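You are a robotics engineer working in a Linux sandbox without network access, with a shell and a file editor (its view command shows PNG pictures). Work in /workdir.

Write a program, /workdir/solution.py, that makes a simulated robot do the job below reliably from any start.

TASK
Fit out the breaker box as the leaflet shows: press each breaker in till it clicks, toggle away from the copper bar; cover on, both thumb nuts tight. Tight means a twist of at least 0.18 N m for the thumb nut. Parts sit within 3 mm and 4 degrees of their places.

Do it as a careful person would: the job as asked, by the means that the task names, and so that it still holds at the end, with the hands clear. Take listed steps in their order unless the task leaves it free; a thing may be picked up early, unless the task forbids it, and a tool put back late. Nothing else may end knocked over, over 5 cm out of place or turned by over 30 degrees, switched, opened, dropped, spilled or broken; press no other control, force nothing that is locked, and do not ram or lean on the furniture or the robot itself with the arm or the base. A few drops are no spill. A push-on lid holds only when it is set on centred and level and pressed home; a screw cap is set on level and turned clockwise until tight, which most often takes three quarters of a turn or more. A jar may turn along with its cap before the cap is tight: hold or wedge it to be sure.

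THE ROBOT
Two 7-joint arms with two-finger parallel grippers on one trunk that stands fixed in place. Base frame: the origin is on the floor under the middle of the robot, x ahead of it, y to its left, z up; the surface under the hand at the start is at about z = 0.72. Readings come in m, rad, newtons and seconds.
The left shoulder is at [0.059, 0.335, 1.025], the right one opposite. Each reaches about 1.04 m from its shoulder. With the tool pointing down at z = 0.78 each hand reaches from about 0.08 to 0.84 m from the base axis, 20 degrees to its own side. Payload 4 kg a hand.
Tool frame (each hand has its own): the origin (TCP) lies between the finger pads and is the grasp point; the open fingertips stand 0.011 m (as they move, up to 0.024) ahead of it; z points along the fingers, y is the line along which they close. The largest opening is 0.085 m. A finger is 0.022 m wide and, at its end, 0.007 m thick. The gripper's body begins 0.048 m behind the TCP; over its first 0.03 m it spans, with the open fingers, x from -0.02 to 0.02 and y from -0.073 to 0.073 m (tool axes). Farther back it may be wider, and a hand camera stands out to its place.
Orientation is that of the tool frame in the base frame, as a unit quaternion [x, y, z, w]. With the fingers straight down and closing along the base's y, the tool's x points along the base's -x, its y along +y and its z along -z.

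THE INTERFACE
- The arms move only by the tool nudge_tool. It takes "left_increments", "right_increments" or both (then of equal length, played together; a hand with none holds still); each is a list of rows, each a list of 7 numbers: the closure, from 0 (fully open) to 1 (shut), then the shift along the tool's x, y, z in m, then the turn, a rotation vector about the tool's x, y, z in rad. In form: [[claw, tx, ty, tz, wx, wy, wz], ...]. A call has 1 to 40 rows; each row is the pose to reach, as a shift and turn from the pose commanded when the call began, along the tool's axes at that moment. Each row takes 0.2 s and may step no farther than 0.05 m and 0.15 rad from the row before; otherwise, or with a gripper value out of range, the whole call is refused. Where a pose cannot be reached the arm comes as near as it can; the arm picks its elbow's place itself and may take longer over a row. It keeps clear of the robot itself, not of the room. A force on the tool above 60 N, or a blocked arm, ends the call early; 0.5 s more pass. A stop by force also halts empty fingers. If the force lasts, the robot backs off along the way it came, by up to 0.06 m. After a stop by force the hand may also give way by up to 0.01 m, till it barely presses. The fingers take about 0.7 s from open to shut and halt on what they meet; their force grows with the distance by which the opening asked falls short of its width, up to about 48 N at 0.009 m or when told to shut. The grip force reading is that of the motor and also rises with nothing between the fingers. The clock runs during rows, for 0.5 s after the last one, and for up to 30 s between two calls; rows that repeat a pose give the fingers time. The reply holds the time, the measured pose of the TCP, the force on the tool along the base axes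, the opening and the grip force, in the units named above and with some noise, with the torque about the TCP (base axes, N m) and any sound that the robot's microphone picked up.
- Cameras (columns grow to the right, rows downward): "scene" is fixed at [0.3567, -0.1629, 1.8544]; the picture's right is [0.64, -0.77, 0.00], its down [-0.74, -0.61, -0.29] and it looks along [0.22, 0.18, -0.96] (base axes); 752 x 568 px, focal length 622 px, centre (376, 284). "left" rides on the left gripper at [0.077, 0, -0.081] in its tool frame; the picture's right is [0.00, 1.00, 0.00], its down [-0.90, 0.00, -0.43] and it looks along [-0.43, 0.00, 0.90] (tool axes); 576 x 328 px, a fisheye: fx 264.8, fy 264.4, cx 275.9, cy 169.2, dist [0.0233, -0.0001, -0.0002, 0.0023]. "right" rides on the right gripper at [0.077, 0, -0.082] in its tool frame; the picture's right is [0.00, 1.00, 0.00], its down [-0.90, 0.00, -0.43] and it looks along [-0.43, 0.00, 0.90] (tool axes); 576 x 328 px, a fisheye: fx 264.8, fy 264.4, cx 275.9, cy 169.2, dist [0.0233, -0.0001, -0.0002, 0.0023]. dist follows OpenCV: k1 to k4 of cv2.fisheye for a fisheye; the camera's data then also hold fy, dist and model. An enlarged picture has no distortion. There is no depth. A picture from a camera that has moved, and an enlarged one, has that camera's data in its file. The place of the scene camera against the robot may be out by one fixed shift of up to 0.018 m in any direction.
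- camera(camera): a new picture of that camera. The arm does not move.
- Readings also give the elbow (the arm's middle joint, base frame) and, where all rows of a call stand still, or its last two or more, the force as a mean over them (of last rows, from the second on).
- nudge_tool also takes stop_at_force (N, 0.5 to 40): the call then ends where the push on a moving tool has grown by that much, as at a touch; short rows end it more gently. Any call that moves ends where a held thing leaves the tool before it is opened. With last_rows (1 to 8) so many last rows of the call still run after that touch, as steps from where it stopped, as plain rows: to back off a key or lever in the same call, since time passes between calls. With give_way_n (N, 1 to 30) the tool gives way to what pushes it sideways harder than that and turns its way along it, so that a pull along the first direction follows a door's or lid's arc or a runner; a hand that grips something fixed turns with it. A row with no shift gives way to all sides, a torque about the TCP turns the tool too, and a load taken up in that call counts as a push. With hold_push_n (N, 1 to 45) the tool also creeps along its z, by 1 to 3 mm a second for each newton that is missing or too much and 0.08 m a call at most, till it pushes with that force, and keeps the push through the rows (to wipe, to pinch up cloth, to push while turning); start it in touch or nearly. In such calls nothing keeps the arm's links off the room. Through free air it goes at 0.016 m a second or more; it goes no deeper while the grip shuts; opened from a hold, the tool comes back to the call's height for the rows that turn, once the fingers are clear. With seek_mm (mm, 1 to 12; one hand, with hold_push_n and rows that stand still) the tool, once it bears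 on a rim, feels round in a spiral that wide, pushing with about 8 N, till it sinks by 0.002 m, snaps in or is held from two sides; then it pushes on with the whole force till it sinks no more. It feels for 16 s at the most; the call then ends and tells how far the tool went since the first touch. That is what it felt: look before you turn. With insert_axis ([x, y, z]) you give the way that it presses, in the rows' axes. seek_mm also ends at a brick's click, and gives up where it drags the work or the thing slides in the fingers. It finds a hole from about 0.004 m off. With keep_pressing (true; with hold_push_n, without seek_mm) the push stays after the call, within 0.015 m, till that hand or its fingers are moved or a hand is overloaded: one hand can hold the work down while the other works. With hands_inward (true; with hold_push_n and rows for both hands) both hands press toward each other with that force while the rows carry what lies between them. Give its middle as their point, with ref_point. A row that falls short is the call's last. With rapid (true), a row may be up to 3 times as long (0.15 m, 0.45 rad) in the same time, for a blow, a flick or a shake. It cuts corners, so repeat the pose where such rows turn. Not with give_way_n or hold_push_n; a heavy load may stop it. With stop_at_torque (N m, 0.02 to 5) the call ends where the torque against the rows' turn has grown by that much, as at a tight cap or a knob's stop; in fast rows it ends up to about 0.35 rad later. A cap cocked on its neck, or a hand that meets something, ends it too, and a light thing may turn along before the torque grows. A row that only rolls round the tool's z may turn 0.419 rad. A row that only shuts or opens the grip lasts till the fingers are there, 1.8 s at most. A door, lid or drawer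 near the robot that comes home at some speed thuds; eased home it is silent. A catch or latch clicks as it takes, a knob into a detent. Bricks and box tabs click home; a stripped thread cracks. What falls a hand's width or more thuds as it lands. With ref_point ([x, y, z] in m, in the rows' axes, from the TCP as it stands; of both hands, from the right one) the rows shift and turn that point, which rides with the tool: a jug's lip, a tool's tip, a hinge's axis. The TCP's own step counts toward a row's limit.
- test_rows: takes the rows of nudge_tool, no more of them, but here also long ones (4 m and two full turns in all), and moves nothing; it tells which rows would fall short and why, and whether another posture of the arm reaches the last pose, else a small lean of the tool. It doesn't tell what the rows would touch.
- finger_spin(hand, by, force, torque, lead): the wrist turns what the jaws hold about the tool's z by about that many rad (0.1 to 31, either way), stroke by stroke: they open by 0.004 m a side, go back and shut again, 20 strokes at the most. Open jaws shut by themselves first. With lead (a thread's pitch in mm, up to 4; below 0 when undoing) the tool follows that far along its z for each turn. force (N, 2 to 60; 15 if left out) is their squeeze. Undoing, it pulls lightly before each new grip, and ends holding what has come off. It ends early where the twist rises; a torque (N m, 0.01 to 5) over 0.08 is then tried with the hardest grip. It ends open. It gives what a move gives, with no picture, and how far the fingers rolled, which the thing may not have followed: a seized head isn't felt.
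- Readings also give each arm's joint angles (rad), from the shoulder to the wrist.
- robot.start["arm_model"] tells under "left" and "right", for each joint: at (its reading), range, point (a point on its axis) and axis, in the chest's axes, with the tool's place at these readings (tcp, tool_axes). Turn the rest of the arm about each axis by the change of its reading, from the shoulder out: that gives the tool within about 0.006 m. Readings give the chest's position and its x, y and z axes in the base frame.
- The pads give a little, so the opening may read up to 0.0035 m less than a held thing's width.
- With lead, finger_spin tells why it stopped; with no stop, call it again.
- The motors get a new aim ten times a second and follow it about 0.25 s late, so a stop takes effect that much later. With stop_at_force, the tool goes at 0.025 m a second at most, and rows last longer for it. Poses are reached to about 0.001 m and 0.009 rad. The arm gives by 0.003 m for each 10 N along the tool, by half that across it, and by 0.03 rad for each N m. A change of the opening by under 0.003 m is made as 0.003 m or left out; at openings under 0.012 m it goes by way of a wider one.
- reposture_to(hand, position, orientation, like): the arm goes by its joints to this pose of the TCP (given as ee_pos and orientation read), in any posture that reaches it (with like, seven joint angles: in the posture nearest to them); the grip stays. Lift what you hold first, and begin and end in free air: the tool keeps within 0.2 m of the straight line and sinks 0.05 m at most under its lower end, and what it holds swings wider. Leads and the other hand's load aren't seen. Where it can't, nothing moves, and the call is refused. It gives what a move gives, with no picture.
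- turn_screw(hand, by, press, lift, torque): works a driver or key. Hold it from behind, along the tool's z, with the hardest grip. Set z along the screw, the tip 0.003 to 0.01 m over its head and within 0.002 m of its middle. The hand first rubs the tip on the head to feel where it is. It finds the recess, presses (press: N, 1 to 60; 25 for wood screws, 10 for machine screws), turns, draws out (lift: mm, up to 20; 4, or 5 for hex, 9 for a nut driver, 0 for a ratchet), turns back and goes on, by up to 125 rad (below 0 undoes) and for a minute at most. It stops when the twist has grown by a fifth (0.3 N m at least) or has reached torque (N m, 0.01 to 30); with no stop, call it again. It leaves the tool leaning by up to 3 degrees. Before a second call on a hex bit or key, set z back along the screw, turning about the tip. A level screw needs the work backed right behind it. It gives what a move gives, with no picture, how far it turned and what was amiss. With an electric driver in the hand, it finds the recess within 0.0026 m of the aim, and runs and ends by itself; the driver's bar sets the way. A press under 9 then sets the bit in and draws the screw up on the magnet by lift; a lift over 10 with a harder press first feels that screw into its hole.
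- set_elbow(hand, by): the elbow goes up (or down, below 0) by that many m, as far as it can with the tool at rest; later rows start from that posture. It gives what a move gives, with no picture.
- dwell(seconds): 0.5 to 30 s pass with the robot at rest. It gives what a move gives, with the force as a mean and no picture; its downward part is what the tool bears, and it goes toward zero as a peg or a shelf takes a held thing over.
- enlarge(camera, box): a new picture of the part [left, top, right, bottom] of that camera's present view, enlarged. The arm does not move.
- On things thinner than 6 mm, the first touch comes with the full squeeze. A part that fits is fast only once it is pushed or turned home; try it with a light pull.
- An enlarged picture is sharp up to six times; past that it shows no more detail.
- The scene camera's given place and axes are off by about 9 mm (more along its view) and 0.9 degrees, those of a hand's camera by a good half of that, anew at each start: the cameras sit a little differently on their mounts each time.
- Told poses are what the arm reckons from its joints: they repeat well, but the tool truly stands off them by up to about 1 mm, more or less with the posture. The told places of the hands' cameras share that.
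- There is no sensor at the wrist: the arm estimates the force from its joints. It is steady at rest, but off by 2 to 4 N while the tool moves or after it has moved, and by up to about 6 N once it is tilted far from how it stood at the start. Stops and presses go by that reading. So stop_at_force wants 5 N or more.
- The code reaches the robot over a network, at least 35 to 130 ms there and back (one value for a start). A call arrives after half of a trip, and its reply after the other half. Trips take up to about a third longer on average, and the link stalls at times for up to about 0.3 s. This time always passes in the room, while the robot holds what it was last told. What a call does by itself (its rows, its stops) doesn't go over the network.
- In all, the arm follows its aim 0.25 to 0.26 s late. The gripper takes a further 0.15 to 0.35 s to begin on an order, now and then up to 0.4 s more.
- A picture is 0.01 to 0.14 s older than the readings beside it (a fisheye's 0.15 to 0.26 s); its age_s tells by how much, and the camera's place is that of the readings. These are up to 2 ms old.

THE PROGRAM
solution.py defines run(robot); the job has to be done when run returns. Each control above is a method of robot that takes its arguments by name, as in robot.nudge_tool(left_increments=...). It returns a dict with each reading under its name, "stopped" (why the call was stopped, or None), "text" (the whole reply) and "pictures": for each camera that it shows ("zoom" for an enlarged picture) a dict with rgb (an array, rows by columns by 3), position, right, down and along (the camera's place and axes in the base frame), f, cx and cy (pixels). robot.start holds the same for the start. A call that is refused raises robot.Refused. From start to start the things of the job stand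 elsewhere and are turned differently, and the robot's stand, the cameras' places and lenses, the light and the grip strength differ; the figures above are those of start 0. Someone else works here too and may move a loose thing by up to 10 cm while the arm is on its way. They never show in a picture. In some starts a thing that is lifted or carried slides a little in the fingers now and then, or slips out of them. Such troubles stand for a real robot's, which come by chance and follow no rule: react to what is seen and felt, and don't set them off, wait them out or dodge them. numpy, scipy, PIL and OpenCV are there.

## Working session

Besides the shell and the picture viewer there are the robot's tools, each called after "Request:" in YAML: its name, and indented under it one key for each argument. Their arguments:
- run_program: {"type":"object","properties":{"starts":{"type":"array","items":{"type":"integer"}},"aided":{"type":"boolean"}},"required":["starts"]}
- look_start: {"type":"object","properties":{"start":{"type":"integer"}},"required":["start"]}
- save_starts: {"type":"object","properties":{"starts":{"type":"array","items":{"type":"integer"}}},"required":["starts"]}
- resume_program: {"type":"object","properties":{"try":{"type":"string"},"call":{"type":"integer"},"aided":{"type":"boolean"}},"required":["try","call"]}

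Start 0 reads:
time_s: 0.0
left_ee_pos: [0.4897, 0.2343, 0.9861]
left_orientation: [-0.001, 1.0, -0.001, 0.0]
left_wrist_force: [0.0, 0.0, 0.0]
left_torque: [0.0, 0.0, 0.0]
left_grip_width: 0.0853
left_gripper_force: 0.1
left_joint angles: [-0.253, 0.457, -0.696, 1.585, 0.305, 1.211, 2.639]
left_elbow: [0.2341, 0.3819, 1.404]
right_ee_pos: [0.4852, -0.2445, 1.0086]
right_orientation: [0.0, 1.0, 0.0, 0.001]
right_wrist_force: [0.0, 0.0, 0.0]
right_torque: [0.0, 0.0, 0.0]
right_grip_width: 0.0853
right_gripper_force: 0.0
right_joint angles: [-0.515, 0.593, -1.182, 1.553, 0.557, 1.372, 2.424]
right_elbow: [0.2559, -0.452, 1.3769]
chest position: [-0.0001, -0.0, 1.0249]
chest axes: [[1.0, 0.0004, 0.0], [-0.0004, 1.0, 0.0], [0.0, 0.0, 1.0]]
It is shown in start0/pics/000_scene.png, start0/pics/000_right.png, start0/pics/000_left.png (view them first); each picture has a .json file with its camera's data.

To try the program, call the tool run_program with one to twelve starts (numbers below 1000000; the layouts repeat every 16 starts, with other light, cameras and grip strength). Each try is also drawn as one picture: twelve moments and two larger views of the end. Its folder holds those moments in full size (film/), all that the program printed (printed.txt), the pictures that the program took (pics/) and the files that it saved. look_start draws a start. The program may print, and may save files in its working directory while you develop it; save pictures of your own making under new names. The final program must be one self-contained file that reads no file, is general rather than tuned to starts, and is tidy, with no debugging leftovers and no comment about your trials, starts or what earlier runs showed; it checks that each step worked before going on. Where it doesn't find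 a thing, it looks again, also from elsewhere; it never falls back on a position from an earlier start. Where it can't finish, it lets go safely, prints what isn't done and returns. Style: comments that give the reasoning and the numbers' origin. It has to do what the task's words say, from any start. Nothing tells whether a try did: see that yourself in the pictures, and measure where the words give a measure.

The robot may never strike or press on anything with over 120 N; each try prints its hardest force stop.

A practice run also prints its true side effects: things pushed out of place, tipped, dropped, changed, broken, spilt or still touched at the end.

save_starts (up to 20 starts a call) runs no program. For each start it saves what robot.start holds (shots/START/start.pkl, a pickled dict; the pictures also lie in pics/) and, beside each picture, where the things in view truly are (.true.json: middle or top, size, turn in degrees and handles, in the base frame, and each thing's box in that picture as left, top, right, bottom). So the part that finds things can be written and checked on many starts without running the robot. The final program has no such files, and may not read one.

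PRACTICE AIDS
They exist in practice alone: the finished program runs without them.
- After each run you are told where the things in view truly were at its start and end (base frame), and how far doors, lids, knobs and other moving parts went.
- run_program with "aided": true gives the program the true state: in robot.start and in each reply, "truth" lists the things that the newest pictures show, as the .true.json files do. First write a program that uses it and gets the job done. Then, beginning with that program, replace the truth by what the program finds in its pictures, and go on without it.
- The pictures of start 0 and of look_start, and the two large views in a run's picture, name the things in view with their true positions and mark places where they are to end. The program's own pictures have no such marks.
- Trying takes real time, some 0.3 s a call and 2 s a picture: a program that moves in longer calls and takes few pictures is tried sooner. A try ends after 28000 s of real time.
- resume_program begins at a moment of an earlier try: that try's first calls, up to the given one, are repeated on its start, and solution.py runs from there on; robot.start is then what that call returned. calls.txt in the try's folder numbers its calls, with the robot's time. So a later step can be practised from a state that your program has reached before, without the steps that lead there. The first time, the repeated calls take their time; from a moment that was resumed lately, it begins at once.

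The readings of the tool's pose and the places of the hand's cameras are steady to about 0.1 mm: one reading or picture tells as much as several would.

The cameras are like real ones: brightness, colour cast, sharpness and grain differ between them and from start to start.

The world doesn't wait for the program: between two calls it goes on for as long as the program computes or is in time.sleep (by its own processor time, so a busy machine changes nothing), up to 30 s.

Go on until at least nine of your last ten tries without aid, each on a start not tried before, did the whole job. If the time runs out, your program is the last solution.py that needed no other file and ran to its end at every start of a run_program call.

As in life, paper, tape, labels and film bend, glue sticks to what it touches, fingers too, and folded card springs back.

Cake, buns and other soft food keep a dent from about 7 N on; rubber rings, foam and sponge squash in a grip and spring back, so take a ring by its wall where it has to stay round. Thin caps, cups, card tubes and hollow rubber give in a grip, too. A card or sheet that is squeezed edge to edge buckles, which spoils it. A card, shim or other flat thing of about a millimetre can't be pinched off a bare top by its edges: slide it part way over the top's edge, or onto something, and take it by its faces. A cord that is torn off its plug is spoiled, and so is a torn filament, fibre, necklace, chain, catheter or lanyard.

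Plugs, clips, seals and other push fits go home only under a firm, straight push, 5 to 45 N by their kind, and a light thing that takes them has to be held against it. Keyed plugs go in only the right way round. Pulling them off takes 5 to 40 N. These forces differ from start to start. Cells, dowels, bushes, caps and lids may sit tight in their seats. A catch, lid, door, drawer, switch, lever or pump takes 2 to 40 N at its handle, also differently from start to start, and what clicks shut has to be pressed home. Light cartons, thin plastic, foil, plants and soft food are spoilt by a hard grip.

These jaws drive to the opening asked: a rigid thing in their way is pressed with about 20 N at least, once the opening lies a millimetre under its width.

```bash
cd /workdir && ls -laR . | head -50 && cat start0/pics/*.json; python3 -V; nproc; free -g
```

```text
.:
total 16
drwxr-xr-x  4 agent agent 4096 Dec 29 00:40 .
drwxr-xr-x 22 root  root  4096 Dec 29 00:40 ..
drwxr-xr-x  2 agent agent 4096 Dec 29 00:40 pics
drwxr-xr-x  3 agent agent 4096 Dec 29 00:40 start0

./pics:
total 8
drwxr-xr-x 2 agent agent 4096 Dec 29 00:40 .
drwxr-xr-x 4 agent agent 4096 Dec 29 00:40 ..

./start0:
total 12
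drwxr-xr-x 3 agent agent 4096 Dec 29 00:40 .
drwxr-xr-x 4 agent agent 4096 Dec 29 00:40 ..
drwxr-xr-x 2 agent agent 4096 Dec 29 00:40 pics

./start0/pics:
total 1256
drwxr-xr-x 2 agent agent   4096 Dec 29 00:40 .
drwxr-xr-x 3 agent agent   4096 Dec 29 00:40 ..
-rw-r--r-- 1 agent agent    271 Jan  1  1970 000_left.json
-rw-r--r-- 1 agent agent 276126 Jan  1  1970 000_left.png
-rw-r--r-- 1 agent agent    275 Jan  1  1970 000_right.json
-rw-r--r-- 1 agent agent 297098 Jan  1  1970 000_right.png
-rw-r--r-- 1 agent agent    198 Jan  1  1970 000_scene.json
-rw-r--r-- 1 agent agent 686229 Jan  1  1970 000_scene.png
{"position": [0.4124, 0.2342, 1.0666], "right": [0.0003, 1.0, -0.001], "down": [0.9029, 0.0001, 0.4298], "along": [0.4298, -0.001, -0.9029], "f": 264.8, "cx": 275.9, "cy": 169.2, "fy": 264.4, "dist": [0.0233, -0.0001, -0.0002, 0.0023], "model": "fisheye", "age_s": 0.171}{"position": [0.4081, -0.2444, 1.0895], "right": [0.0017, 1.0, -0.0006], "down": [0.9026, -0.0014, 0.4305], "along": [0.4305, -0.0012, -0.9026], "f": 264.8, "cx": 275.9, "cy": 169.2, "fy": 264.4, "dist": [0.0233, -0.0001, -0.0002, 0.0023], "model": "fisheye", "age_s": 0.163}{"position": [0.3567, -0.1629, 1.8544], "right": [0.6383, -0.7698, 0.0], "down": [-0.7371, -0.6112, -0.2882], "along": [0.2219, 0.184, -0.9576], "f": 621.6, "cx": 376.0, "cy": 284.0, "age_s": 0.019}Python 3.13.15
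2
               total        used        free      shared  buff/cache   available
Mem:               3           0           3           0           0           3
Swap:              0           0           0
```

View /workdir/start0/pics/000_scene.png

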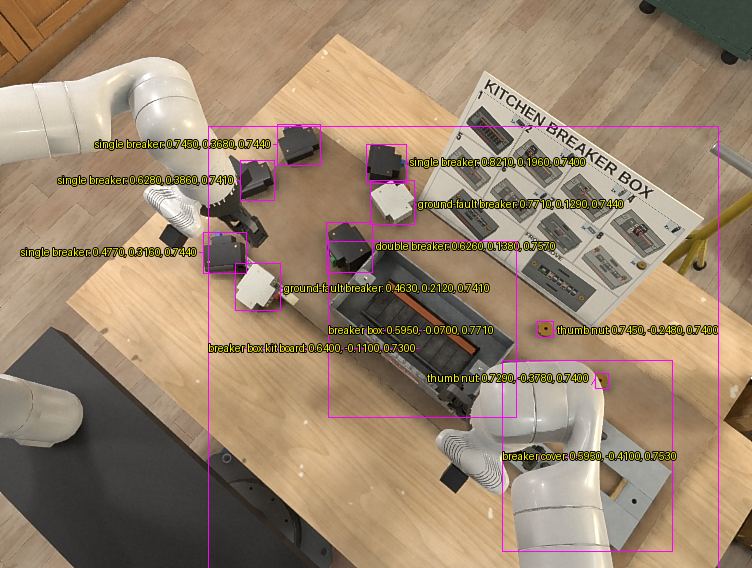

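View /workdir/start0/pics/000_right.png

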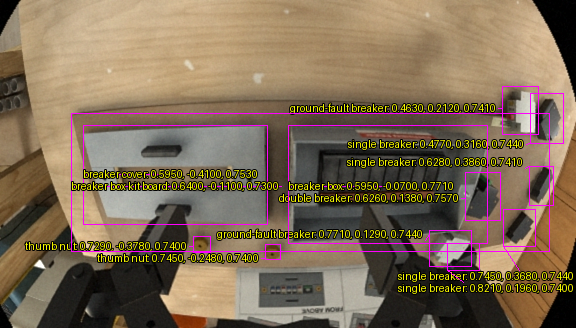

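View /workdir/start0/pics/000_left.png

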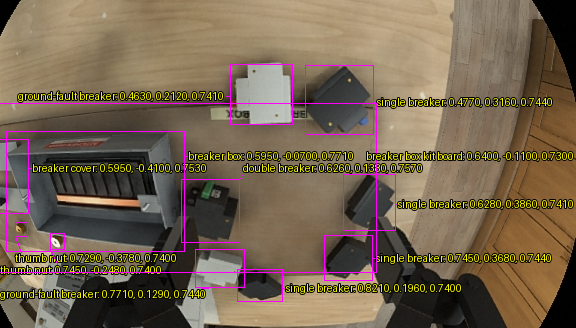

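Request:
save_starts:
  starts: [0,1,2,3,4,5,6,7,8,9,10,11,12,13,14,15]

```text
shots/0: start.pkl, pics/000_scene.true.json, pics/000_right.true.json, pics/000_left.true.json
shots/1: start.pkl, pics/000_scene.true.json, pics/000_right.true.json, pics/000_left.true.json
shots/2: start.pkl, pics/000_scene.true.json, pics/000_right.true.json, pics/000_left.true.json
shots/3: start.pkl, pics/000_scene.true.json, pics/000_right.true.json, pics/000_left.true.json
shots/4: start.pkl, pics/000_scene.true.json, pics/000_right.true.json, pics/000_left.true.json
shots/5: start.pkl, pics/000_scene.true.json, pics/000_right.true.json, pics/000_left.true.json
shots/6: start.pkl, pics/000_scene.true.json, pics/000_right.true.json, pics/000_left.true.json
shots/7: start.pkl, pics/000_scene.true.json, pics/000_right.true.json, pics/000_left.true.json
shots/8: start.pkl, pics/000_scene.true.json, pics/000_right.true.json, pics/000_left.true.json
shots/9: start.pkl, pics/000_scene.true.json, pics/000_right.true.json, pics/000_left.true.json
shots/10: start.pkl, pics/000_scene.true.json, pics/000_right.true.json, pics/000_left.true.json
shots/11: start.pkl, pics/000_scene.true.json, pics/000_right.true.json, pics/000_left.true.json
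shots/12: start.pkl, pics/000_scene.true.json, pics/000_right.true.json, pics/000_left.true.json
shots/13: start.pkl, pics/000_scene.true.json, pics/000_right.true.json, pics/000_left.true.json
shots/14: start.pkl, pics/000_scene.true.json, pics/000_right.true.json, pics/000_left.true.json
shots/15: start.pkl, pics/000_scene.true.json, pics/000_right.true.json, pics/000_left.true.json
```

```bash
cd /workdir && ls shots/0 shots/0/pics; cat shots/0/pics/000_scene.true.json; python3 -c "
import pickle
d=pickle.load(open('shots/0/start.pkl','rb'))
for k,v in d.items():
    if k=='pictures':
        for c,p in v.items(): print(c,{a:(b if a!='rgb' else b.shape) for a,b in p.items()})
    else: print(k,repr(v))
"; pip list 2>/dev/null
```

```text
shots/0:
pics
start.pkl

shots/0/pics:
000_left.json
000_left.png
000_left.true.json
000_right.json
000_right.png
000_right.true.json
000_scene.json
000_scene.png
000_scene.true.json
{"time_s": 0.0, "things": [{"name": "breaker cover", "centre": [0.595, -0.41, 0.753], "size": [0.306, 0.166, 0.027], "yaw": -90.0, "tilt": 0, "foot_top_z": [0.74, 0.767], "box": [502, 360, 672, 551]}, {"name": "double breaker", "centre": [0.626, 0.138, 0.757], "size": [0.05, 0.074, 0.075], "yaw": -20.0, "tilt": 90, "foot_top_z": [0.732, 0.782], "box": [326, 222, 372, 272]}, {"name": "ground-fault breaker", "centre": [0.463, 0.212, 0.741], "size": [0.025, 0.074, 0.075], "yaw": -180.0, "tilt": 89, "foot_top_z": [0.72, 0.762], "box": [235, 263, 280, 310]}, {"name": "single breaker", "centre": [0.745, 0.368, 0.744], "size": [0.025, 0.074, 0.075], "yaw": 79.0, "tilt": 90, "foot_top_z": [0.732, 0.757], "box": [277, 124, 320, 165]}, {"name": "single breaker", "centre": [0.477, 0.316, 0.744], "size": [0.025, 0.074, 0.075], "yaw": -180.0, "tilt": 79, "foot_top_z":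 [0.718, 0.77], "box": [203, 232, 246, 273]}, {"name": "ground-fault breaker", "centre": [0.771, 0.129, 0.744], "size": [0.025, 0.074, 0.075], "yaw": 164.0, "tilt": 90, "foot_top_z": [0.732, 0.757], "box": [370, 180, 414, 224]}, {"name": "single breaker", "centre": [0.628, 0.386, 0.741], "size": [0.025, 0.074, 0.075], "yaw": 90.0, "tilt": 103, "foot_top_z": [0.715, 0.766], "box": [240, 160, 274, 200]}, {"name": "single breaker", "centre": [0.821, 0.196, 0.74], "size": [0.025, 0.074, 0.075], "yaw": 0.0, "tilt": 96, "foot_top_z": [0.717, 0.763], "box": [366, 144, 406, 183]}, {"name": "thumb nut", "centre": [0.729, -0.378, 0.74], "size": [0.026, 0.026, 0.017], "yaw": -161.0, "tilt": 0, "foot_top_z": [0.732, 0.749], "box": [595, 373, 608, 388]}, {"name": "thumb nut", "centre": [0.745, -0.248, 0.74], "size": [0.026, 0.026, 0.017], "yaw": 116.0, "tilt": 0, "foot_top_z": [0.732, 0.749], "box": [537, 321, 553, 337]}, {"name": "breaker box", "centre": [0.595, -0.07, 0.771], "size": [0.3, 0.16, 0.078], "yaw": -90.0, "tilt": 0, "foot_top_z": [0.732, 0.809], "box": [328, 241, 516, 417]}, {"name": "breaker box kit board", "centre": [0.64, -0.11, 0.73], "size": [0.96, 0.32, 0.02], "yaw": -90.0, "tilt": 0, "foot_top_z": [0.72, 0.74], "box": [208, 126, 718, 568]}]}stopped None
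text 'time_s: 0.0\nleft_ee_pos: [0.4897, 0.2343, 0.9861]\nleft_orientation: [-0.001, 1.0, -0.001, 0.0]\nleft_wrist_force: [0.0, 0.0, 0.0]\nleft_torque: [0.0, 0.0, 0.0]\nleft_grip_width: 0.0853\nleft_gripper_force: 0.1\nleft_joint angles: [-0.253, 0.457, -0.696, 1.585, 0.305, 1.211, 2.639]\nleft_elbow: [0.2341, 0.3819, 1.404]\nright_ee_pos: [0.4852, -0.2445, 1.0086]\nright_orientation: [0.0, 1.0, 0.0, 0.001]\nright_wrist_force: [0.0, 0.0, 0.0]\nright_torque: [0.0, 0.0, 0.0]\nright_grip_width: 0.0853\nright_gripper_force: 0.0\nright_joint angles: [-0.515, 0.593, -1.182, 1.553, 0.557, 1.372, 2.424]\nright_elbow: [0.2559, -0.452, 1.3769]\nchest position: [-0.0001, -0.0, 1.0249]\nchest axes: [[1.0, 0.0004, 0.0], [-0.0004, 1.0, 0.0], [0.0, 0.0, 1.0]]'
time_s 0.0
left_ee_pos [0.4897, 0.2343, 0.9861]
left_orientation [-0.001, 1.0, -0.001, 0.0]
left_wrist_force [0.0, 0.0, 0.0]
left_torque [0.0, 0.0, 0.0]
left_grip_width 0.0853
left_gripper_force 0.1
left_joint angles [-0.253, 0.457, -0.696, 1.585, 0.305, 1.211, 2.639]
left_elbow [0.2341, 0.3819, 1.404]
right_ee_pos [0.4852, -0.2445, 1.0086]
right_orientation [0.0, 1.0, 0.0, 0.001]
right_wrist_force [0.0, 0.0, 0.0]
right_torque [0.0, 0.0, 0.0]
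right_grip_width 0.0853
right_gripper_force 0.0
right_joint angles [-0.515, 0.593, -1.182, 1.553, 0.557, 1.372, 2.424]
right_elbow [0.2559, -0.452, 1.3769]
chest position [-0.0001, -0.0, 1.0249]
chest axes [[1.0, 0.0004, 0.0], [-0.0004, 1.0, 0.0], [0.0, 0.0, 1.0]]
scene {'position': array([ 0.3567, -0.1629,  1.8544]), 'right': array([ 0.6383, -0.7698,  0.    ]), 'down': array([-0.7371, -0.6112, -0.2882]), 'along': array([ 0.2219,  0.184 , -0.9576]), 'f': 621.6, 'cx': 376.0, 'cy': 284.0, 'age_s': 0.019, 'rgb': (568, 752, 3)}
right {'position': array([ 0.4081, -0.2444,  1.0895]), 'right': array([ 1.7e-03,  1.0e+00, -6.0e-04]), 'down': array([ 0.9026, -0.0014,  0.4305]), 'along': array([ 0.4305, -0.0012, -0.9026]), 'f': 264.8, 'cx': 275.9, 'cy': 169.2, 'fy': 264.4, 'dist': array([ 0.0233, -0.0001, -0.0002,  0.0023]), 'model': 'fisheye', 'age_s': 0.163, 'rgb': (328, 576, 3)}
left {'position': array([0.4124, 0.2342, 1.0666]), 'right': array([ 3.e-04,  1.e+00, -1.e-03]), 'down': array([9.029e-01, 1.000e-04, 4.298e-01]), 'along': array([ 0.4298, -0.001 , -0.9029]), 'f': 264.8, 'cx': 275.9, 'cy': 169.2, 'fy': 264.4, 'dist': array([ 0.0233, -0.0001, -0.0002,  0.0023]), 'model': 'fisheye', 'age_s': 0.171, 'rgb': (328, 576, 3)}
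arm_model {'left': {'at': [-0.25272, 0.45675, -0.69656, 1.58528, 0.30631, 1.21091, 2.63894], 'range': [[-3.05433, 3.05433], [-2.19911, 2.19911], [-3.05433, 3.05433], [0.03491, 2.53073], [-3.05433, 3.05433], [-2.04204, 2.04204], [-3.05433, 3.05433]], 'point': [[0.06, 0.33, -0.1284], [0.0587, 0.3352, 0.0], [0.1469, 0.3646, 0.1888], [0.2344, 0.3821, 0.3794], [0.4032, 0.2825, 0.308], [0.49, 0.2347, 0.2708], [0.49, 0.2343, 0.1033]], 'axis': [[0.0, 0.0, -1.0], [-0.25, 0.9683, 0.0], [0.4271, 0.1103, 0.8975], [0.3657, 0.8867, -0.283], [0.8207, -0.4506, -0.3513], [0.481, 0.8767, -0.0007], [0.0004, -0.0011, -1.0]], 'slides': [False, False, False, False, False, False, False], 'tcp': [0.49, 0.2342, -0.0387], 'tool_axes': [[-1.0, -0.0008, -0.0004], [-0.0008, 1.0, -0.0011], [0.0004, -0.0011, -1.0]]}, 'right': {'at': [-0.5154, 0.59341, -1.18072, 1.55282, 0.55711, 1.37131, 2.42374], 'range': [[-3.05433, 3.05433], [-2.19911, 2.19911], [-3.05433, 3.05433], [0.03491, 2.53073], [-3.05433, 3.05433], [-2.04204, 2.04204], [-3.05433, 3.05433]], 'point': [[0.06, -0.33, -0.1284], [0.0574, -0.3347, 0.0], [0.1566, -0.3982, 0.1744], [0.2558, -0.4517, 0.3521], [0.4068, -0.3129, 0.3142], [0.4849, -0.2445, 0.2933], [0.485, -0.2445, 0.1258]], 'axis': [[0.0, 0.0, 1.0], [0.4929, 0.8701, 0.0], [-0.4865, 0.2756, -0.8291], [-0.4797, 0.7088, 0.5171], [-0.7388, -0.6443, 0.1977], [-0.6574, 0.7535, -0.0013], [-0.0013, 0.0006, 1.0]], 'slides': [False, False, False, False, False, False, False], 'tcp': [0.4852, -0.2446, -0.0162], 'tool_axes': [[-1.0, 0.0005, -0.0013], [0.0005, 1.0, -0.0006], [0.0013, -0.0006, -1.0]]}}
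```

```bash
cd /workdir && python3 -c "
import pickle, numpy as np, cv2
for g in range(4):
    ims=[]
    for s in range(g*4,g*4+4):
        d=pickle.load(open(f'shots/{s}/start.pkl','rb'))
        im=d['pictures']['scene']['rgb'][:,:,::-1].copy()
        cv2.putText(im,str(s),(10,30),0,1,(0,0,255),2)
        ims.append(im)
    cv2.imwrite(f'/tmp/m{g}.png',np.vstack([np.hstack(ims[:2]),np.hstack(ims[2:])]))
"
python3 - <<E
import json
for s in range(16):
    t=json.load(open(f'/workdir/shots/{s}/pics/000_scene.true.json'))
    print('---',s)
    for x in t['things']: print('  ',x['name'],x['centre'],x['size'],x['yaw'],x['tilt'],x['foot_top_z'])
E
```

```text
--- 0
   breaker cover [0.595, -0.41, 0.753] [0.306, 0.166, 0.027] -90.0 0 [0.74, 0.767]
   double breaker [0.626, 0.138, 0.757] [0.05, 0.074, 0.075] -20.0 90 [0.732, 0.782]
   ground-fault breaker [0.463, 0.212, 0.741] [0.025, 0.074, 0.075] -180.0 89 [0.72, 0.762]
   single breaker [0.745, 0.368, 0.744] [0.025, 0.074, 0.075] 79.0 90 [0.732, 0.757]
   single breaker [0.477, 0.316, 0.744] [0.025, 0.074, 0.075] -180.0 79 [0.718, 0.77]
   ground-fault breaker [0.771, 0.129, 0.744] [0.025, 0.074, 0.075] 164.0 90 [0.732, 0.757]
   single breaker [0.628, 0.386, 0.741] [0.025, 0.074, 0.075] 90.0 103 [0.715, 0.766]
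   single breaker [0.821, 0.196, 0.74] [0.025, 0.074, 0.075] 0.0 96 [0.717, 0.763]
   thumb nut [0.729, -0.378, 0.74] [0.026, 0.026, 0.017] -161.0 0 [0.732, 0.749]
   thumb nut [0.745, -0.248, 0.74] [0.026, 0.026, 0.017] 116.0 0 [0.732, 0.749]
   breaker box [0.595, -0.07, 0.771] [0.3, 0.16, 0.078] -90.0 0 [0.732, 0.809]
   breaker box kit board [0.64, -0.11, 0.73] [0.96, 0.32, 0.02] -90.0 0 [0.72, 0.74]
--- 1
   breaker cover [0.595, -0.26, 0.753] [0.306, 0.166, 0.027] -90.0 0 [0.74, 0.767]
   double breaker [0.829, 0.3, 0.751] [0.05, 0.074, 0.075] -5.0 77 [0.718, 0.784]
   ground-fault breaker [0.541, 0.533, 0.742] [0.025, 0.074, 0.075] 90.0 80 [0.718, 0.766]
   single breaker [0.741, 0.49, 0.744] [0.025, 0.074, 0.075] 162.0 90 [0.732, 0.757]
   single breaker [0.744, 0.289, 0.744] [0.025, 0.074, 0.075] 122.0 90 [0.732, 0.757]
   ground-fault breaker [0.684, 0.404, 0.744] [0.025, 0.074, 0.075] 92.0 90 [0.732, 0.757]
   single breaker [0.648, 0.327, 0.744] [0.025, 0.074, 0.075] 128.0 90 [0.732, 0.757]
   single breaker [0.459, 0.257, 0.74] [0.025, 0.074, 0.075] -180.0 100 [0.716, 0.764]
   thumb nut [0.734, -0.071, 0.74] [0.026, 0.026, 0.017] -94.0 0 [0.732, 0.749]
   thumb nut [0.765, -0.21, 0.74] [0.026, 0.026, 0.017] 83.0 0 [0.732, 0.749]
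   breaker box [0.595, 0.08, 0.771] [0.3, 0.16, 0.078] -90.0 0 [0.732, 0.809]
   breaker box kit board [0.64, 0.04, 0.73] [0.96, 0.32, 0.02] -90.0 0 [0.72, 0.74]
--- 2
   breaker cover [0.645, -0.41, 0.753] [0.306, 0.166, 0.027] -90.0 0 [0.74, 0.767]
   double breaker [0.749, 0.408, 0.751] [0.05, 0.074, 0.075] 90.0 97 [0.717, 0.785]
   ground-fault breaker [0.591, 0.388, 0.741] [0.025, 0.074, 0.075] 90.0 90 [0.72, 0.761]
   single breaker [0.619, 0.245, 0.744] [0.025, 0.074, 0.075] 168.0 90 [0.732, 0.757]
   single breaker [0.525, 0.262, 0.744] [0.025, 0.074, 0.075] -180.0 83 [0.719, 0.769]
   ground-fault breaker [0.681, 0.285, 0.744] [0.025, 0.074, 0.075] 3.0 90 [0.732, 0.757]
   single breaker [0.764, 0.286, 0.744] [0.025, 0.074, 0.075] 18.0 90 [0.732, 0.757]
   single breaker [0.77, 0.124, 0.744] [0.025, 0.074, 0.075] 86.0 90 [0.732, 0.757]
   thumb nut [0.816, -0.266, 0.74] [0.026, 0.026, 0.017] 176.0 0 [0.732, 0.749]
   thumb nut [0.762, -0.331, 0.74] [0.026, 0.026, 0.017] 179.0 0 [0.732, 0.749]
   breaker box [0.645, -0.07, 0.771] [0.3, 0.16, 0.078] -90.0 0 [0.732, 0.809]
   breaker box kit board [0.69, -0.11, 0.73] [0.96, 0.32, 0.02] -90.0 0 [0.72, 0.74]
--- 3
   breaker cover [0.595, -0.31, 0.753] [0.306, 0.166, 0.027] -90.0 0 [0.74, 0.767]
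   double breaker [0.759, 0.465, 0.757] [0.05, 0.074, 0.075] 125.0 90 [0.732, 0.782]
   ground-fault breaker [0.632, 0.477, 0.743] [0.025, 0.074, 0.075] 90.0 95 [0.718, 0.768]
   single breaker [0.525, 0.24, 0.744] [0.025, 0.074, 0.075] -39.0 90 [0.732, 0.757]
   single breaker [0.698, 0.289, 0.744] [0.025, 0.074, 0.075] -141.0 90 [0.732, 0.757]
   ground-fault breaker [0.66, 0.228, 0.744] [0.025, 0.074, 0.075] -89.0 90 [0.732, 0.757]
   single breaker [0.551, 0.369, 0.744] [0.025, 0.074, 0.075] -58.0 90 [0.732, 0.757]
   single breaker [0.658, 0.386, 0.744] [0.025, 0.074, 0.075] -88.0 90 [0.732, 0.757]
   thumb nut [0.758, -0.385, 0.74] [0.026, 0.026, 0.017] 0.0 0 [0.732, 0.749]
   thumb nut [0.816, -0.351, 0.733] [0.026, 0.026, 0.017] -86.0 90 [0.715, 0.751]
   breaker box [0.595, 0.03, 0.771] [0.3, 0.16, 0.078] -90.0 0 [0.732, 0.809]
   breaker box kit board [0.64, -0.01, 0.73] [0.96, 0.32, 0.02] -90.0 0 [0.72, 0.74]
--- 4
   breaker cover [0.595, -0.31, 0.753] [0.306, 0.166, 0.027] -90.0 0 [0.74, 0.767]
   double breaker [0.488, 0.417, 0.757] [0.05, 0.074, 0.075] -130.0 90 [0.732, 0.782]
   ground-fault breaker [0.787, 0.283, 0.744] [0.025, 0.074, 0.075] 65.0 90 [0.732, 0.757]
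   single breaker [0.662, 0.338, 0.744] [0.025, 0.074, 0.075] 108.0 90 [0.732, 0.757]
   single breaker [0.466, 0.191, 0.742] [0.025, 0.074, 0.075] -180.0 83 [0.719, 0.765]
   ground-fault breaker [0.452, 0.288, 0.739] [0.025, 0.074, 0.075] 180.0 101 [0.717, 0.761]
   single breaker [0.615, 0.427, 0.744] [0.025, 0.074, 0.075] -168.0 90 [0.732, 0.757]
   single breaker [0.779, 0.365, 0.744] [0.025, 0.074, 0.075] -7.0 90 [0.732, 0.757]
   thumb nut [0.754, 0.085, 0.74] [0.026, 0.026, 0.017] 48.0 0 [0.732, 0.749]
   thumb nut [0.715, -0.259, 0.74] [0.026, 0.026, 0.017] 124.0 0 [0.732, 0.749]
   breaker box [0.595, 0.03, 0.771] [0.3, 0.16, 0.078] -90.0 0 [0.732, 0.809]
   breaker box kit board [0.64, -0.01, 0.73] [0.96, 0.32, 0.02] -90.0 0 [0.72, 0.74]
   breaker box leaflet [0.902, -0.01, 0.853] [0.42, 0.193, 0.265] -90.0 0 [0.72, 0.985]
--- 5
   breaker cover [0.595, -0.36, 0.753] [0.306, 0.166, 0.027] -90.0 0 [0.74, 0.767]
   double breaker [0.724, 0.409, 0.757] [0.05, 0.074, 0.075] 85.0 90 [0.732, 0.782]
   ground-fault breaker [0.519, 0.287, 0.744] [0.025, 0.074, 0.075] 85.0 90 [0.732, 0.757]
   single breaker [0.461, 0.167, 0.74] [0.025, 0.074, 0.075] 180.0 77 [0.717, 0.763]
   single breaker [0.618, 0.421, 0.744] [0.025, 0.074, 0.075] 86.0 90 [0.732, 0.757]
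   ground-fault breaker [0.785, 0.208, 0.744] [0.025, 0.074, 0.075] -3.0 90 [0.732, 0.757]
   single breaker [0.501, 0.364, 0.744] [0.025, 0.074, 0.075] 9.0 90 [0.732, 0.757]
   single breaker [0.686, 0.198, 0.744] [0.025, 0.074, 0.075] 49.0 90 [0.732, 0.757]
   thumb nut [0.719, -0.158, 0.74] [0.026, 0.026, 0.017] -60.0 0 [0.732, 0.749]
   thumb nut [0.796, -0.38, 0.74] [0.026, 0.026, 0.017] 65.0 0 [0.732, 0.749]
   breaker box [0.595, -0.02, 0.771] [0.3, 0.16, 0.078] -90.0 0 [0.732, 0.809]
   breaker box kit board [0.64, -0.06, 0.73] [0.96, 0.32, 0.02] -90.0 0 [0.72, 0.74]
--- 6
   breaker cover [0.595, -0.41, 0.753] [0.306, 0.166, 0.027] -90.0 0 [0.74, 0.767]
   double breaker [0.461, 0.335, 0.754] [0.05, 0.074, 0.075] -180.0 88 [0.72, 0.787]
   ground-fault breaker [0.587, 0.39, 0.74] [0.025, 0.074, 0.075] 90.0 101 [0.716, 0.764]
   single breaker [0.461, 0.171, 0.741] [0.025, 0.074, 0.075] -180.0 96 [0.717, 0.764]
   single breaker [0.714, 0.121, 0.744] [0.025, 0.074, 0.075] 40.0 90 [0.732, 0.757]
   ground-fault breaker [0.722, 0.038, 0.744] [0.025, 0.074, 0.075] -23.0 90 [0.732, 0.757]
   single breaker [0.706, 0.392, 0.74] [0.025, 0.074, 0.075] 90.0 101 [0.716, 0.764]
   single breaker [0.793, 0.169, 0.744] [0.025, 0.074, 0.075] -13.0 90 [0.732, 0.757]
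   thumb nut [0.765, -0.476, 0.74] [0.026, 0.026, 0.017] 45.0 0 [0.732, 0.749]
   thumb nut [0.724, -0.219, 0.74] [0.026, 0.026, 0.017] 41.0 0 [0.732, 0.749]
   breaker box [0.595, -0.07, 0.771] [0.3, 0.16, 0.078] -90.0 0 [0.732, 0.809]
   breaker box kit board [0.64, -0.11, 0.73] [0.96, 0.32, 0.02] -90.0 0 [0.72, 0.74]
   breaker box leaflet [0.902, -0.11, 0.853] [0.42, 0.193, 0.265] -90.0 0 [0.72, 0.985]
--- 7
   breaker cover [0.645, -0.31, 0.753] [0.306, 0.166, 0.027] -90.0 0 [0.74, 0.767]
   double breaker [0.734, 0.469, 0.757] [0.05, 0.074, 0.075] 97.0 90 [0.732, 0.782]
   ground-fault breaker [0.682, 0.29, 0.744] [0.025, 0.074, 0.075] 4.0 90 [0.732, 0.757]
   single breaker [0.784, 0.13, 0.744] [0.025, 0.074, 0.075] -158.0 90 [0.732, 0.757]
   single breaker [0.613, 0.476, 0.743] [0.025, 0.074, 0.075] 90.0 93 [0.719, 0.768]
   ground-fault breaker [0.759, 0.377, 0.744] [0.025, 0.074, 0.075] -127.0 90 [0.732, 0.757]
   single breaker [0.556, 0.398, 0.744] [0.025, 0.074, 0.075] -117.0 90 [0.732, 0.757]
   single breaker [0.853, 0.348, 0.744] [0.025, 0.074, 0.075] -18.0 90 [0.732, 0.757]
   thumb nut [0.781, -0.392, 0.74] [0.026, 0.026, 0.017] 101.0 0 [0.732, 0.749]
   thumb nut [0.767, -0.339, 0.74] [0.026, 0.026, 0.017] 90.0 0 [0.732, 0.749]
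   breaker box [0.645, 0.03, 0.771] [0.3, 0.16, 0.078] -90.0 0 [0.732, 0.809]
   breaker box kit board [0.69, -0.01, 0.73] [0.96, 0.32, 0.02] -90.0 0 [0.72, 0.74]
--- 8
   breaker cover [0.595, -0.31, 0.753] [0.306, 0.166, 0.027] -90.0 0 [0.74, 0.767]
   double breaker [0.748, 0.414, 0.757] [0.05, 0.074, 0.075] 44.0 90 [0.732, 0.782]
   ground-fault breaker [0.743, 0.333, 0.744] [0.025, 0.074, 0.075] -42.0 90 [0.732, 0.757]
   single breaker [0.731, 0.094, 0.744] [0.025, 0.074, 0.075] 179.0 90 [0.732, 0.757]
   single breaker [0.462, 0.302, 0.741] [0.025, 0.074, 0.075] -180.0 91 [0.719, 0.762]
   ground-fault breaker [0.736, 0.19, 0.744] [0.025, 0.074, 0.075] 137.0 90 [0.732, 0.757]
   single breaker [0.639, 0.446, 0.744] [0.025, 0.074, 0.075] -25.0 90 [0.732, 0.757]
   single breaker [0.737, -0.02, 0.744] [0.025, 0.074, 0.075] -135.0 90 [0.732, 0.757]
   thumb nut [0.793, -0.318, 0.74] [0.026, 0.026, 0.017] 94.0 0 [0.732, 0.749]
   thumb nut [0.721, -0.24, 0.74] [0.026, 0.026, 0.017] -15.0 0 [0.732, 0.749]
   breaker box [0.595, 0.03, 0.771] [0.3, 0.16, 0.078] -90.0 0 [0.732, 0.809]
   breaker box kit board [0.64, -0.01, 0.73] [0.96, 0.32, 0.02] -90.0 0 [0.72, 0.74]
--- 9
   breaker cover [0.595, -0.21, 0.753] [0.306, 0.166, 0.027] -90.0 0 [0.74, 0.767]
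   double breaker [0.582, 0.359, 0.757] [0.05, 0.074, 0.075] 141.0 90 [0.732, 0.782]
   ground-fault breaker [0.751, 0.148, 0.744] [0.025, 0.074, 0.075] 13.0 90 [0.732, 0.757]
   single breaker [0.725, 0.375, 0.744] [0.025, 0.074, 0.075] 165.0 90 [0.732, 0.757]
   single breaker [0.61, 0.449, 0.744] [0.025, 0.074, 0.075] -68.0 90 [0.732, 0.757]
   ground-fault breaker [0.751, 0.595, 0.74] [0.025, 0.074, 0.075] 90.0 96 [0.718, 0.762]
   single breaker [0.521, 0.463, 0.744] [0.025, 0.074, 0.075] -98.0 90 [0.732, 0.757]
   single breaker [0.75, 0.478, 0.744] [0.025, 0.074, 0.075] 24.0 90 [0.732, 0.757]
   thumb nut [0.777, -0.297, 0.74] [0.026, 0.026, 0.017] -60.0 0 [0.732, 0.749]
   thumb nut [0.71, -0.062, 0.74] [0.026, 0.026, 0.017] -58.0 0 [0.732, 0.749]
   breaker box [0.595, 0.13, 0.771] [0.3, 0.16, 0.078] -90.0 0 [0.732, 0.809]
   breaker box kit board [0.64, 0.09, 0.73] [0.96, 0.32, 0.02] -90.0 0 [0.72, 0.74]
--- 10
   breaker cover [0.595, -0.41, 0.753] [0.306, 0.166, 0.027] -90.0 0 [0.74, 0.767]
   double breaker [0.725, 0.357, 0.757] [0.05, 0.074, 0.075] -16.0 90 [0.732, 0.782]
   ground-fault breaker [0.466, 0.22, 0.742] [0.025, 0.074, 0.075] 180.0 95 [0.718, 0.765]
   single breaker [0.591, 0.228, 0.744] [0.025, 0.074, 0.075] 92.0 90 [0.732, 0.757]
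   single breaker [0.653, 0.394, 0.74] [0.025, 0.074, 0.075] 90.0 92 [0.719, 0.76]
   ground-fault breaker [0.83, 0.205, 0.739] [0.025, 0.074, 0.075] 0.0 97 [0.717, 0.761]
   single breaker [0.524, 0.341, 0.744] [0.025, 0.074, 0.075] 108.0 90 [0.732, 0.757]
   single breaker [0.601, 0.131, 0.744] [0.025, 0.074, 0.075] 172.0 90 [0.732, 0.757]
   thumb nut [0.795, -0.385, 0.74] [0.026, 0.026, 0.017] 14.0 0 [0.732, 0.749]
   thumb nut [0.722, -0.21, 0.74] [0.026, 0.026, 0.017] -36.0 0 [0.732, 0.749]
   breaker box [0.595, -0.07, 0.771] [0.3, 0.16, 0.078] -90.0 0 [0.732, 0.809]
   breaker box kit board [0.64, -0.11, 0.73] [0.96, 0.32, 0.02] -90.0 0 [0.72, 0.74]
--- 11
   breaker cover [0.595, -0.41, 0.753] [0.306, 0.166, 0.027] -90.0 0 [0.74, 0.767]
   double breaker [0.769, 0.339, 0.757] [0.05, 0.074, 0.075] -150.0 90 [0.732, 0.782]
   ground-fault breaker [0.6, 0.215, 0.744] [0.025, 0.074, 0.075] 177.0 90 [0.732, 0.757]
   single breaker [0.831, 0.188, 0.739] [0.025, 0.074, 0.075] 0.0 95 [0.718, 0.76]
   single breaker [0.603, 0.396, 0.739] [0.025, 0.074, 0.075] 90.0 98 [0.717, 0.762]
   ground-fault breaker [0.651, 0.121, 0.744] [0.025, 0.074, 0.075] 84.0 90 [0.732, 0.757]
   single breaker [0.732, 0.228, 0.744] [0.025, 0.074, 0.075] -99.0 90 [0.732, 0.757]
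   single breaker [0.731, -0.127, 0.744] [0.025, 0.074, 0.075] 157.0 90 [0.732, 0.757]
   thumb nut [0.746, -0.213, 0.74] [0.026, 0.026, 0.017] -70.0 0 [0.732, 0.749]
   thumb nut [0.767, -0.435, 0.74] [0.026, 0.026, 0.017] 95.0 0 [0.732, 0.749]
   breaker box [0.595, -0.07, 0.771] [0.3, 0.16, 0.078] -90.0 0 [0.732, 0.809]
   breaker box kit board [0.64, -0.11, 0.73] [0.96, 0.32, 0.02] -90.0 0 [0.72, 0.74]
--- 12
   breaker cover [0.595, -0.41, 0.753] [0.306, 0.166, 0.027] -90.0 0 [0.74, 0.767]
   double breaker [0.709, 0.387, 0.753] [0.05, 0.074, 0.075] 90.0 109 [0.716, 0.789]
   ground-fault breaker [0.634, 0.158, 0.744] [0.025, 0.074, 0.075] 6.0 90 [0.732, 0.757]
   single breaker [0.787, 0.201, 0.744] [0.025, 0.074, 0.075] -11.0 90 [0.732, 0.757]
   single breaker [0.722, 0.292, 0.744] [0.025, 0.074, 0.075] -16.0 90 [0.732, 0.757]
   ground-fault breaker [0.737, -0.032, 0.744] [0.025, 0.074, 0.075] -97.0 90 [0.732, 0.757]
   single breaker [0.642, 0.27, 0.744] [0.025, 0.074, 0.075] -114.0 90 [0.732, 0.757]
   single breaker [0.713, 0.185, 0.744] [0.025, 0.074, 0.075] -96.0 90 [0.732, 0.757]
   thumb nut [0.743, -0.146, 0.74] [0.026, 0.026, 0.017] 172.0 0 [0.732, 0.749]
   thumb nut [0.762, -0.372, 0.74] [0.026, 0.026, 0.017] -133.0 0 [0.732, 0.749]
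   breaker box [0.595, -0.07, 0.771] [0.3, 0.16, 0.078] -90.0 0 [0.732, 0.809]
   breaker box kit board [0.64, -0.11, 0.73] [0.96, 0.32, 0.02] -90.0 0 [0.72, 0.74]
   breaker box leaflet [0.903, -0.11, 0.853] [0.42, 0.193, 0.265] -90.0 0 [0.72, 0.985]
--- 13
   breaker cover [0.595, -0.41, 0.753] [0.306, 0.166, 0.027] -90.0 0 [0.74, 0.767]
   double breaker [0.692, 0.251, 0.757] [0.05, 0.074, 0.075] 26.0 90 [0.732, 0.782]
   ground-fault breaker [0.604, 0.188, 0.744] [0.025, 0.074, 0.075] -152.0 90 [0.732, 0.757]
   single breaker [0.628, 0.39, 0.74] [0.025, 0.074, 0.075] 90.0 96 [0.717, 0.763]
   single breaker [0.662, 0.124, 0.744] [0.025, 0.074, 0.075] -95.0 90 [0.732, 0.757]
   ground-fault breaker [0.461, 0.083, 0.74] [0.025, 0.074, 0.075] -180.0 106 [0.717, 0.762]
   single breaker [0.458, 0.204, 0.739] [0.025, 0.074, 0.075] 180.0 104 [0.717, 0.762]
   single breaker [0.8, 0.177, 0.744] [0.025, 0.074, 0.075] 0.0 90 [0.732, 0.757]
   thumb nut [0.75, -0.223, 0.74] [0.026, 0.026, 0.017] 164.0 0 [0.732, 0.749]
   thumb nut [0.811, -0.385, 0.733] [0.026, 0.026, 0.017] -147.0 55 [0.716, 0.751]
   breaker box [0.595, -0.07, 0.771] [0.3, 0.16, 0.078] -90.0 0 [0.732, 0.809]
   breaker box kit board [0.64, -0.11, 0.73] [0.96, 0.32, 0.02] -90.0 0 [0.72, 0.74]
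   breaker box leaflet [0.902, -0.11, 0.853] [0.42, 0.193, 0.265] -90.0 0 [0.72, 0.985]
--- 14
   breaker cover [0.595, -0.36, 0.753] [0.306, 0.166, 0.027] -90.0 0 [0.74, 0.767]
   double breaker [0.821, 0.27, 0.753] [0.05, 0.074, 0.075] 0.0 92 [0.719, 0.787]
   ground-fault breaker [0.489, 0.263, 0.744] [0.025, 0.074, 0.075] 47.0 90 [0.732, 0.757]
   single breaker [0.675, 0.283, 0.744] [0.025, 0.074, 0.075] 130.0 90 [0.732, 0.757]
   single breaker [0.581, 0.45, 0.739] [0.025, 0.074, 0.075] 90.0 96 [0.718, 0.761]
   ground-fault breaker [0.722, -0.036, 0.744] [0.025, 0.074, 0.075] -167.0 90 [0.732, 0.757]
   single breaker [0.56, 0.257, 0.769] [0.025, 0.074, 0.075] 30.0 0 [0.732, 0.807]
   single breaker [0.706, 0.395, 0.744] [0.025, 0.074, 0.075] 144.0 90 [0.732, 0.757]
   thumb nut [0.833, -0.363, 0.728] [0.026, 0.026, 0.017] -21.0 0 [0.72, 0.737]
   thumb nut [0.739, -0.153, 0.74] [0.026, 0.026, 0.017] -122.0 0 [0.732, 0.749]
   breaker box [0.595, -0.02, 0.771] [0.3, 0.16, 0.078] -90.0 0 [0.732, 0.809]
   breaker box kit board [0.64, -0.06, 0.73] [0.96, 0.32, 0.02] -90.0 0 [0.72, 0.74]
--- 15
   breaker cover [0.595, -0.36, 0.753] [0.306, 0.166, 0.027] -90.0 0 [0.74, 0.767]
   double breaker [0.703, 0.393, 0.757] [0.05, 0.074, 0.075] -177.0 90 [0.732, 0.782]
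   ground-fault breaker [0.494, 0.213, 0.744] [0.025, 0.074, 0.075] 105.0 90 [0.732, 0.757]
   single breaker [0.624, 0.28, 0.744] [0.025, 0.074, 0.075] 78.0 90 [0.732, 0.757]
   single breaker [0.568, 0.395, 0.744] [0.025, 0.074, 0.075] -51.0 90 [0.732, 0.757]
   ground-fault breaker [0.768, 0.228, 0.744] [0.025, 0.074, 0.075] 3.0 90 [0.732, 0.757]
   single breaker [0.762, 0.396, 0.769] [0.025, 0.074, 0.075] -169.0 0 [0.732, 0.807]
   single breaker [0.756, -0.123, 0.744] [0.025, 0.074, 0.075] 14.0 90 [0.732, 0.757]
   thumb nut [0.765, -0.431, 0.74] [0.026, 0.026, 0.017] -167.0 0 [0.732, 0.749]
   thumb nut [0.78, -0.383, 0.74] [0.026, 0.026, 0.017] -111.0 0 [0.732, 0.749]
   breaker box [0.595, -0.02, 0.771] [0.3, 0.16, 0.078] -90.0 0 [0.732, 0.809]
   breaker box kit board [0.64, -0.06, 0.73] [0.96, 0.32, 0.02] -90.0 0 [0.72, 0.74]
```

View /tmp/m0.png

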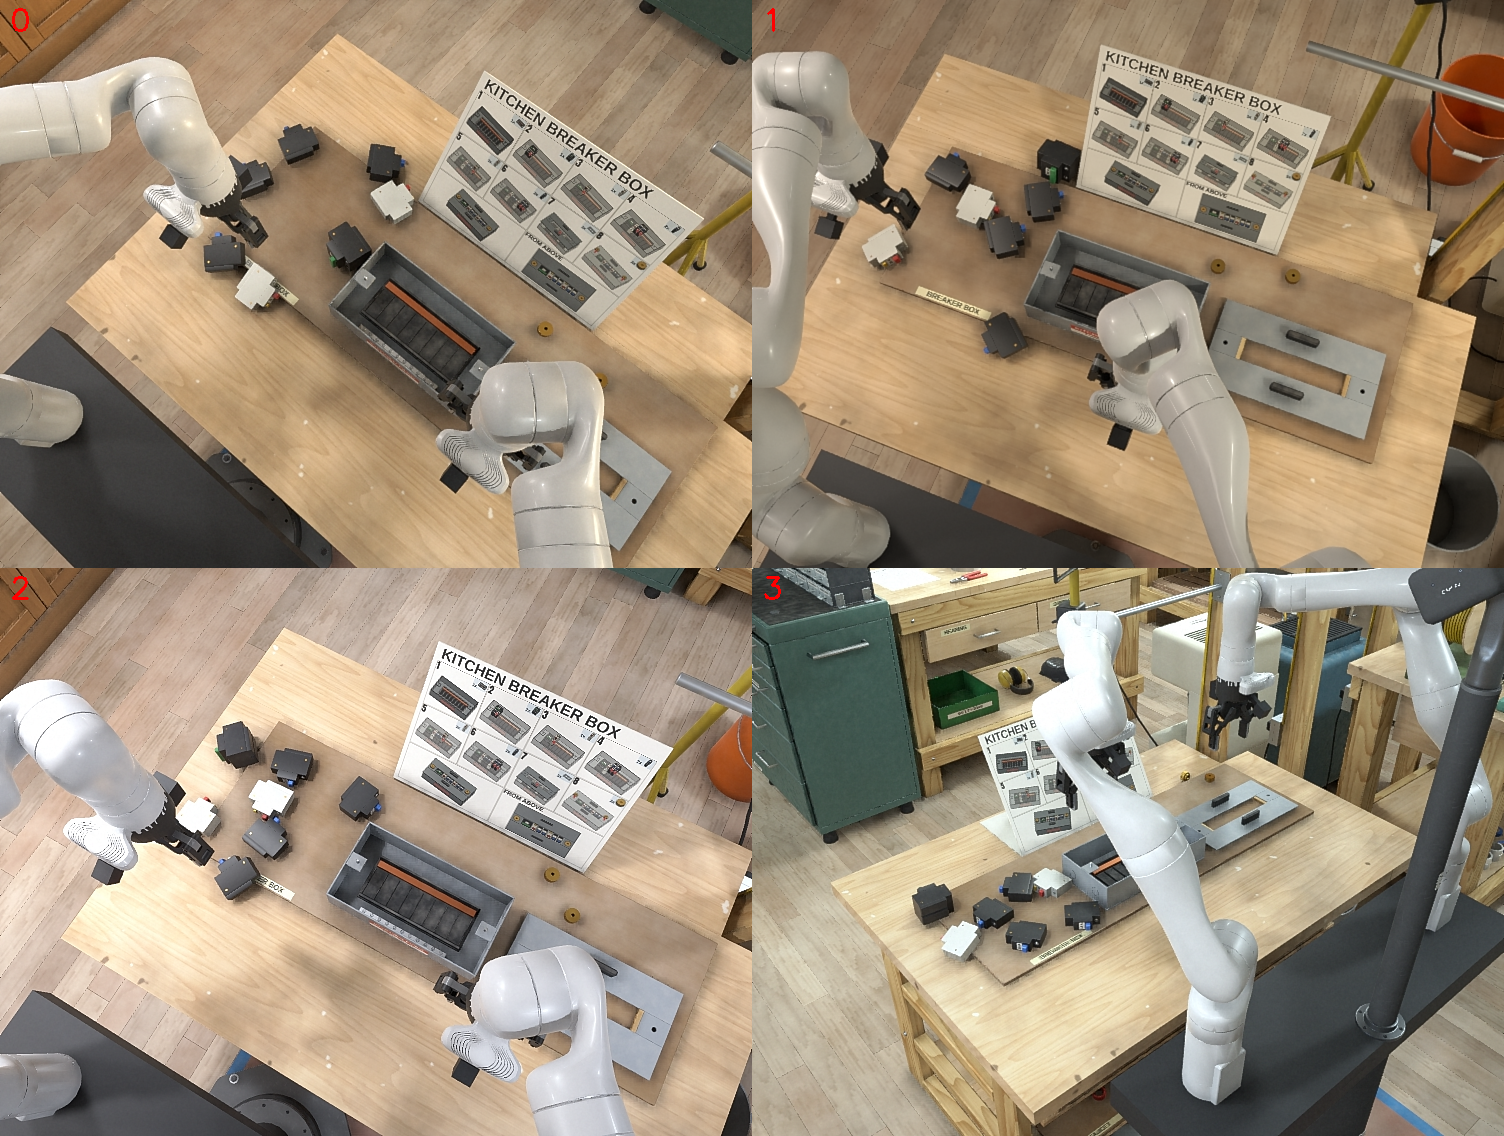

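```bash
cd /workdir && python3 -c "
import pickle, numpy as np, cv2
ims=[]
for s in range(4,16):
    d=pickle.load(open(f'shots/{s}/start.pkl','rb'))
    p=d['pictures']['scene']
    im=p['rgb'][:,:,::-1].copy()
    print(s,p['position'],p['along'],p['f'],im.shape,d['left_ee_pos'],d['right_ee_pos'],d['chest position'],d['chest axes'][0], d['pictures']['left']['f'],d['pictures']['left']['rgb'].shape,d['pictures']['left'].get('model'))
    cv2.putText(im,str(s),(10,30),0,1,(0,0,255),2)
    ims.append(cv2.resize(im,(500,378),interpolation=cv2.INTER_AREA))
cv2.imwrite('/tmp/m.png',np.vstack([np.hstack(ims[i*4:i*4+4]) for i in range(3)]))
"
cat > solution.py <<'E'
import numpy as np
def run(robot):
    r=robot.enlarge(camera="scene",box=[415,60,715,335])
    print(r['text'])
    print({k:(v if k!='rgb' else v.shape) for k,v in r['pictures']['zoom'].items()})
    for b in ([440,90,565,185],[500,125,625,220],[575,170,700,265],[420,145,545,240],[490,205,615,300],[540,220,665,315]):
        robot.enlarge(camera="scene",box=b)
    robot.enlarge(camera="scene",box=[320,235,520,420])
    r=robot.enlarge(camera="left",box=[0,110,200,260])
    print({k:(v if k!='rgb' else v.shape) for k,v in r['pictures']['zoom'].items()})
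    print([m for m in dir(robot) if not m.startswith('_')])
E
```

```text
4 [ 0.1866 -0.2365  2.1361] [ 0.3307  0.1939 -0.9236] 780.3 (568, 752, 3) [0.5405, 0.4309, 1.0223] [0.5292, -0.1232, 0.9982] [-0.0001, -0.0, 1.0248] [1.0, 0.0, 0.0] 264.8 (328, 576, 3) fisheye
5 [ 0.3153 -0.2553  1.8106] [ 0.1992  0.2582 -0.9453] 543.1 (568, 752, 3) [0.4552, 0.2964, 1.0671] [0.4504, -0.0925, 1.0329] [0.0001, 0.0, 1.0247] [1.0, 0.0004, 0.0] 264.8 (328, 576, 3) fisheye
6 [ 0.1042 -1.1994  1.3191] [ 0.3919  0.8406 -0.374 ] 780.3 (568, 752, 3) [0.439, 0.1372, 1.0421] [0.5128, -0.181, 1.0077] [-0.0002, -0.0002, 1.0249] [1.0, 0.0004, 0.0] 264.8 (328, 576, 3) fisheye
7 [ 0.266  -0.2625  2.1397] [ 0.282   0.1945 -0.9395] 780.3 (568, 752, 3) [0.5455, 0.3825, 1.0011] [0.5106, -0.1836, 0.9945] [0.0002, 0.0001, 1.0247] [1.0, 0.0, 0.0] 264.8 (328, 576, 3) fisheye
8 [ 0.182  -0.1698  2.1632] [ 0.3351  0.1745 -0.9259] 780.3 (568, 752, 3) [0.5237, 0.3449, 1.003] [0.4377, -0.1416, 1.0832] [0.0001, -0.0002, 1.0249] [1.0, 0.0004, 0.0] 264.8 (328, 576, 3) fisheye
9 [ 0.3519 -0.1546  1.8275] [ 0.1721  0.2543 -0.9517] 605.9 (568, 752, 3) [0.4959, 0.3834, 1.0491] [0.5162, -0.1706, 1.0401] [-0.0, 0.0001, 1.0248] [1.0, 0.0, 0.0] 264.8 (328, 576, 3) fisheye
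10 [-0.0071 -0.9727  1.6712] [ 0.4051  0.6579 -0.6348] 780.3 (568, 752, 3) [0.5074, 0.1945, 1.0285] [0.4383, -0.1392, 1.0826] [0.0002, 0.0001, 1.0248] [1.0, 0.0004, 0.0] 264.8 (328, 576, 3) fisheye
11 [ 0.1474 -1.0607  1.6067] [ 0.3329  0.7287 -0.5985] 780.3 (568, 752, 3) [0.4996, 0.2139, 1.0234] [0.4403, -0.1319, 1.0864] [-0.0002, 0.0, 1.0248] [1.0, 0.0, 0.0] 264.8 (328, 576, 3) fisheye
12 [ 0.3384 -0.0622  1.8328] [ 0.243   0.0015 -0.97  ] 686.1 (568, 752, 3) [0.4207, 0.1843, 1.0741] [0.519, -0.1609, 0.9793] [0.0001, 0.0, 1.0248] [1.0, 0.0004, 0.0] 264.8 (328, 576, 3) fisheye
13 [ 0.2562 -0.0514  1.8404] [ 0.2591  0.013  -0.9658] 732.7 (568, 752, 3) [0.4366, 0.1445, 1.0571] [0.5217, -0.2467, 0.9833] [0.0, 0.0, 1.025] [1.0, 0.0, 0.0] 264.8 (328, 576, 3) fisheye
14 [ 0.3533 -0.2339  1.8255] [ 0.1713  0.2276 -0.9586] 699.3 (568, 752, 3) [0.4985, 0.216, 0.9804] [0.4981, -0.2171, 1.0566] [0.0, 0.0001, 1.0247] [1.0, 0.0004, 0.0] 264.8 (328, 576, 3) fisheye
15 [ 0.2842 -0.2765  1.8012] [ 0.2707  0.2837 -0.9199] 521.1 (568, 752, 3) [0.4916, 0.2308, 1.0434] [0.4425, -0.1248, 1.082] [-0.0, 0.0001, 1.0248] [1.0, 0.0, 0.0] 264.8 (328, 576, 3) fisheye
```

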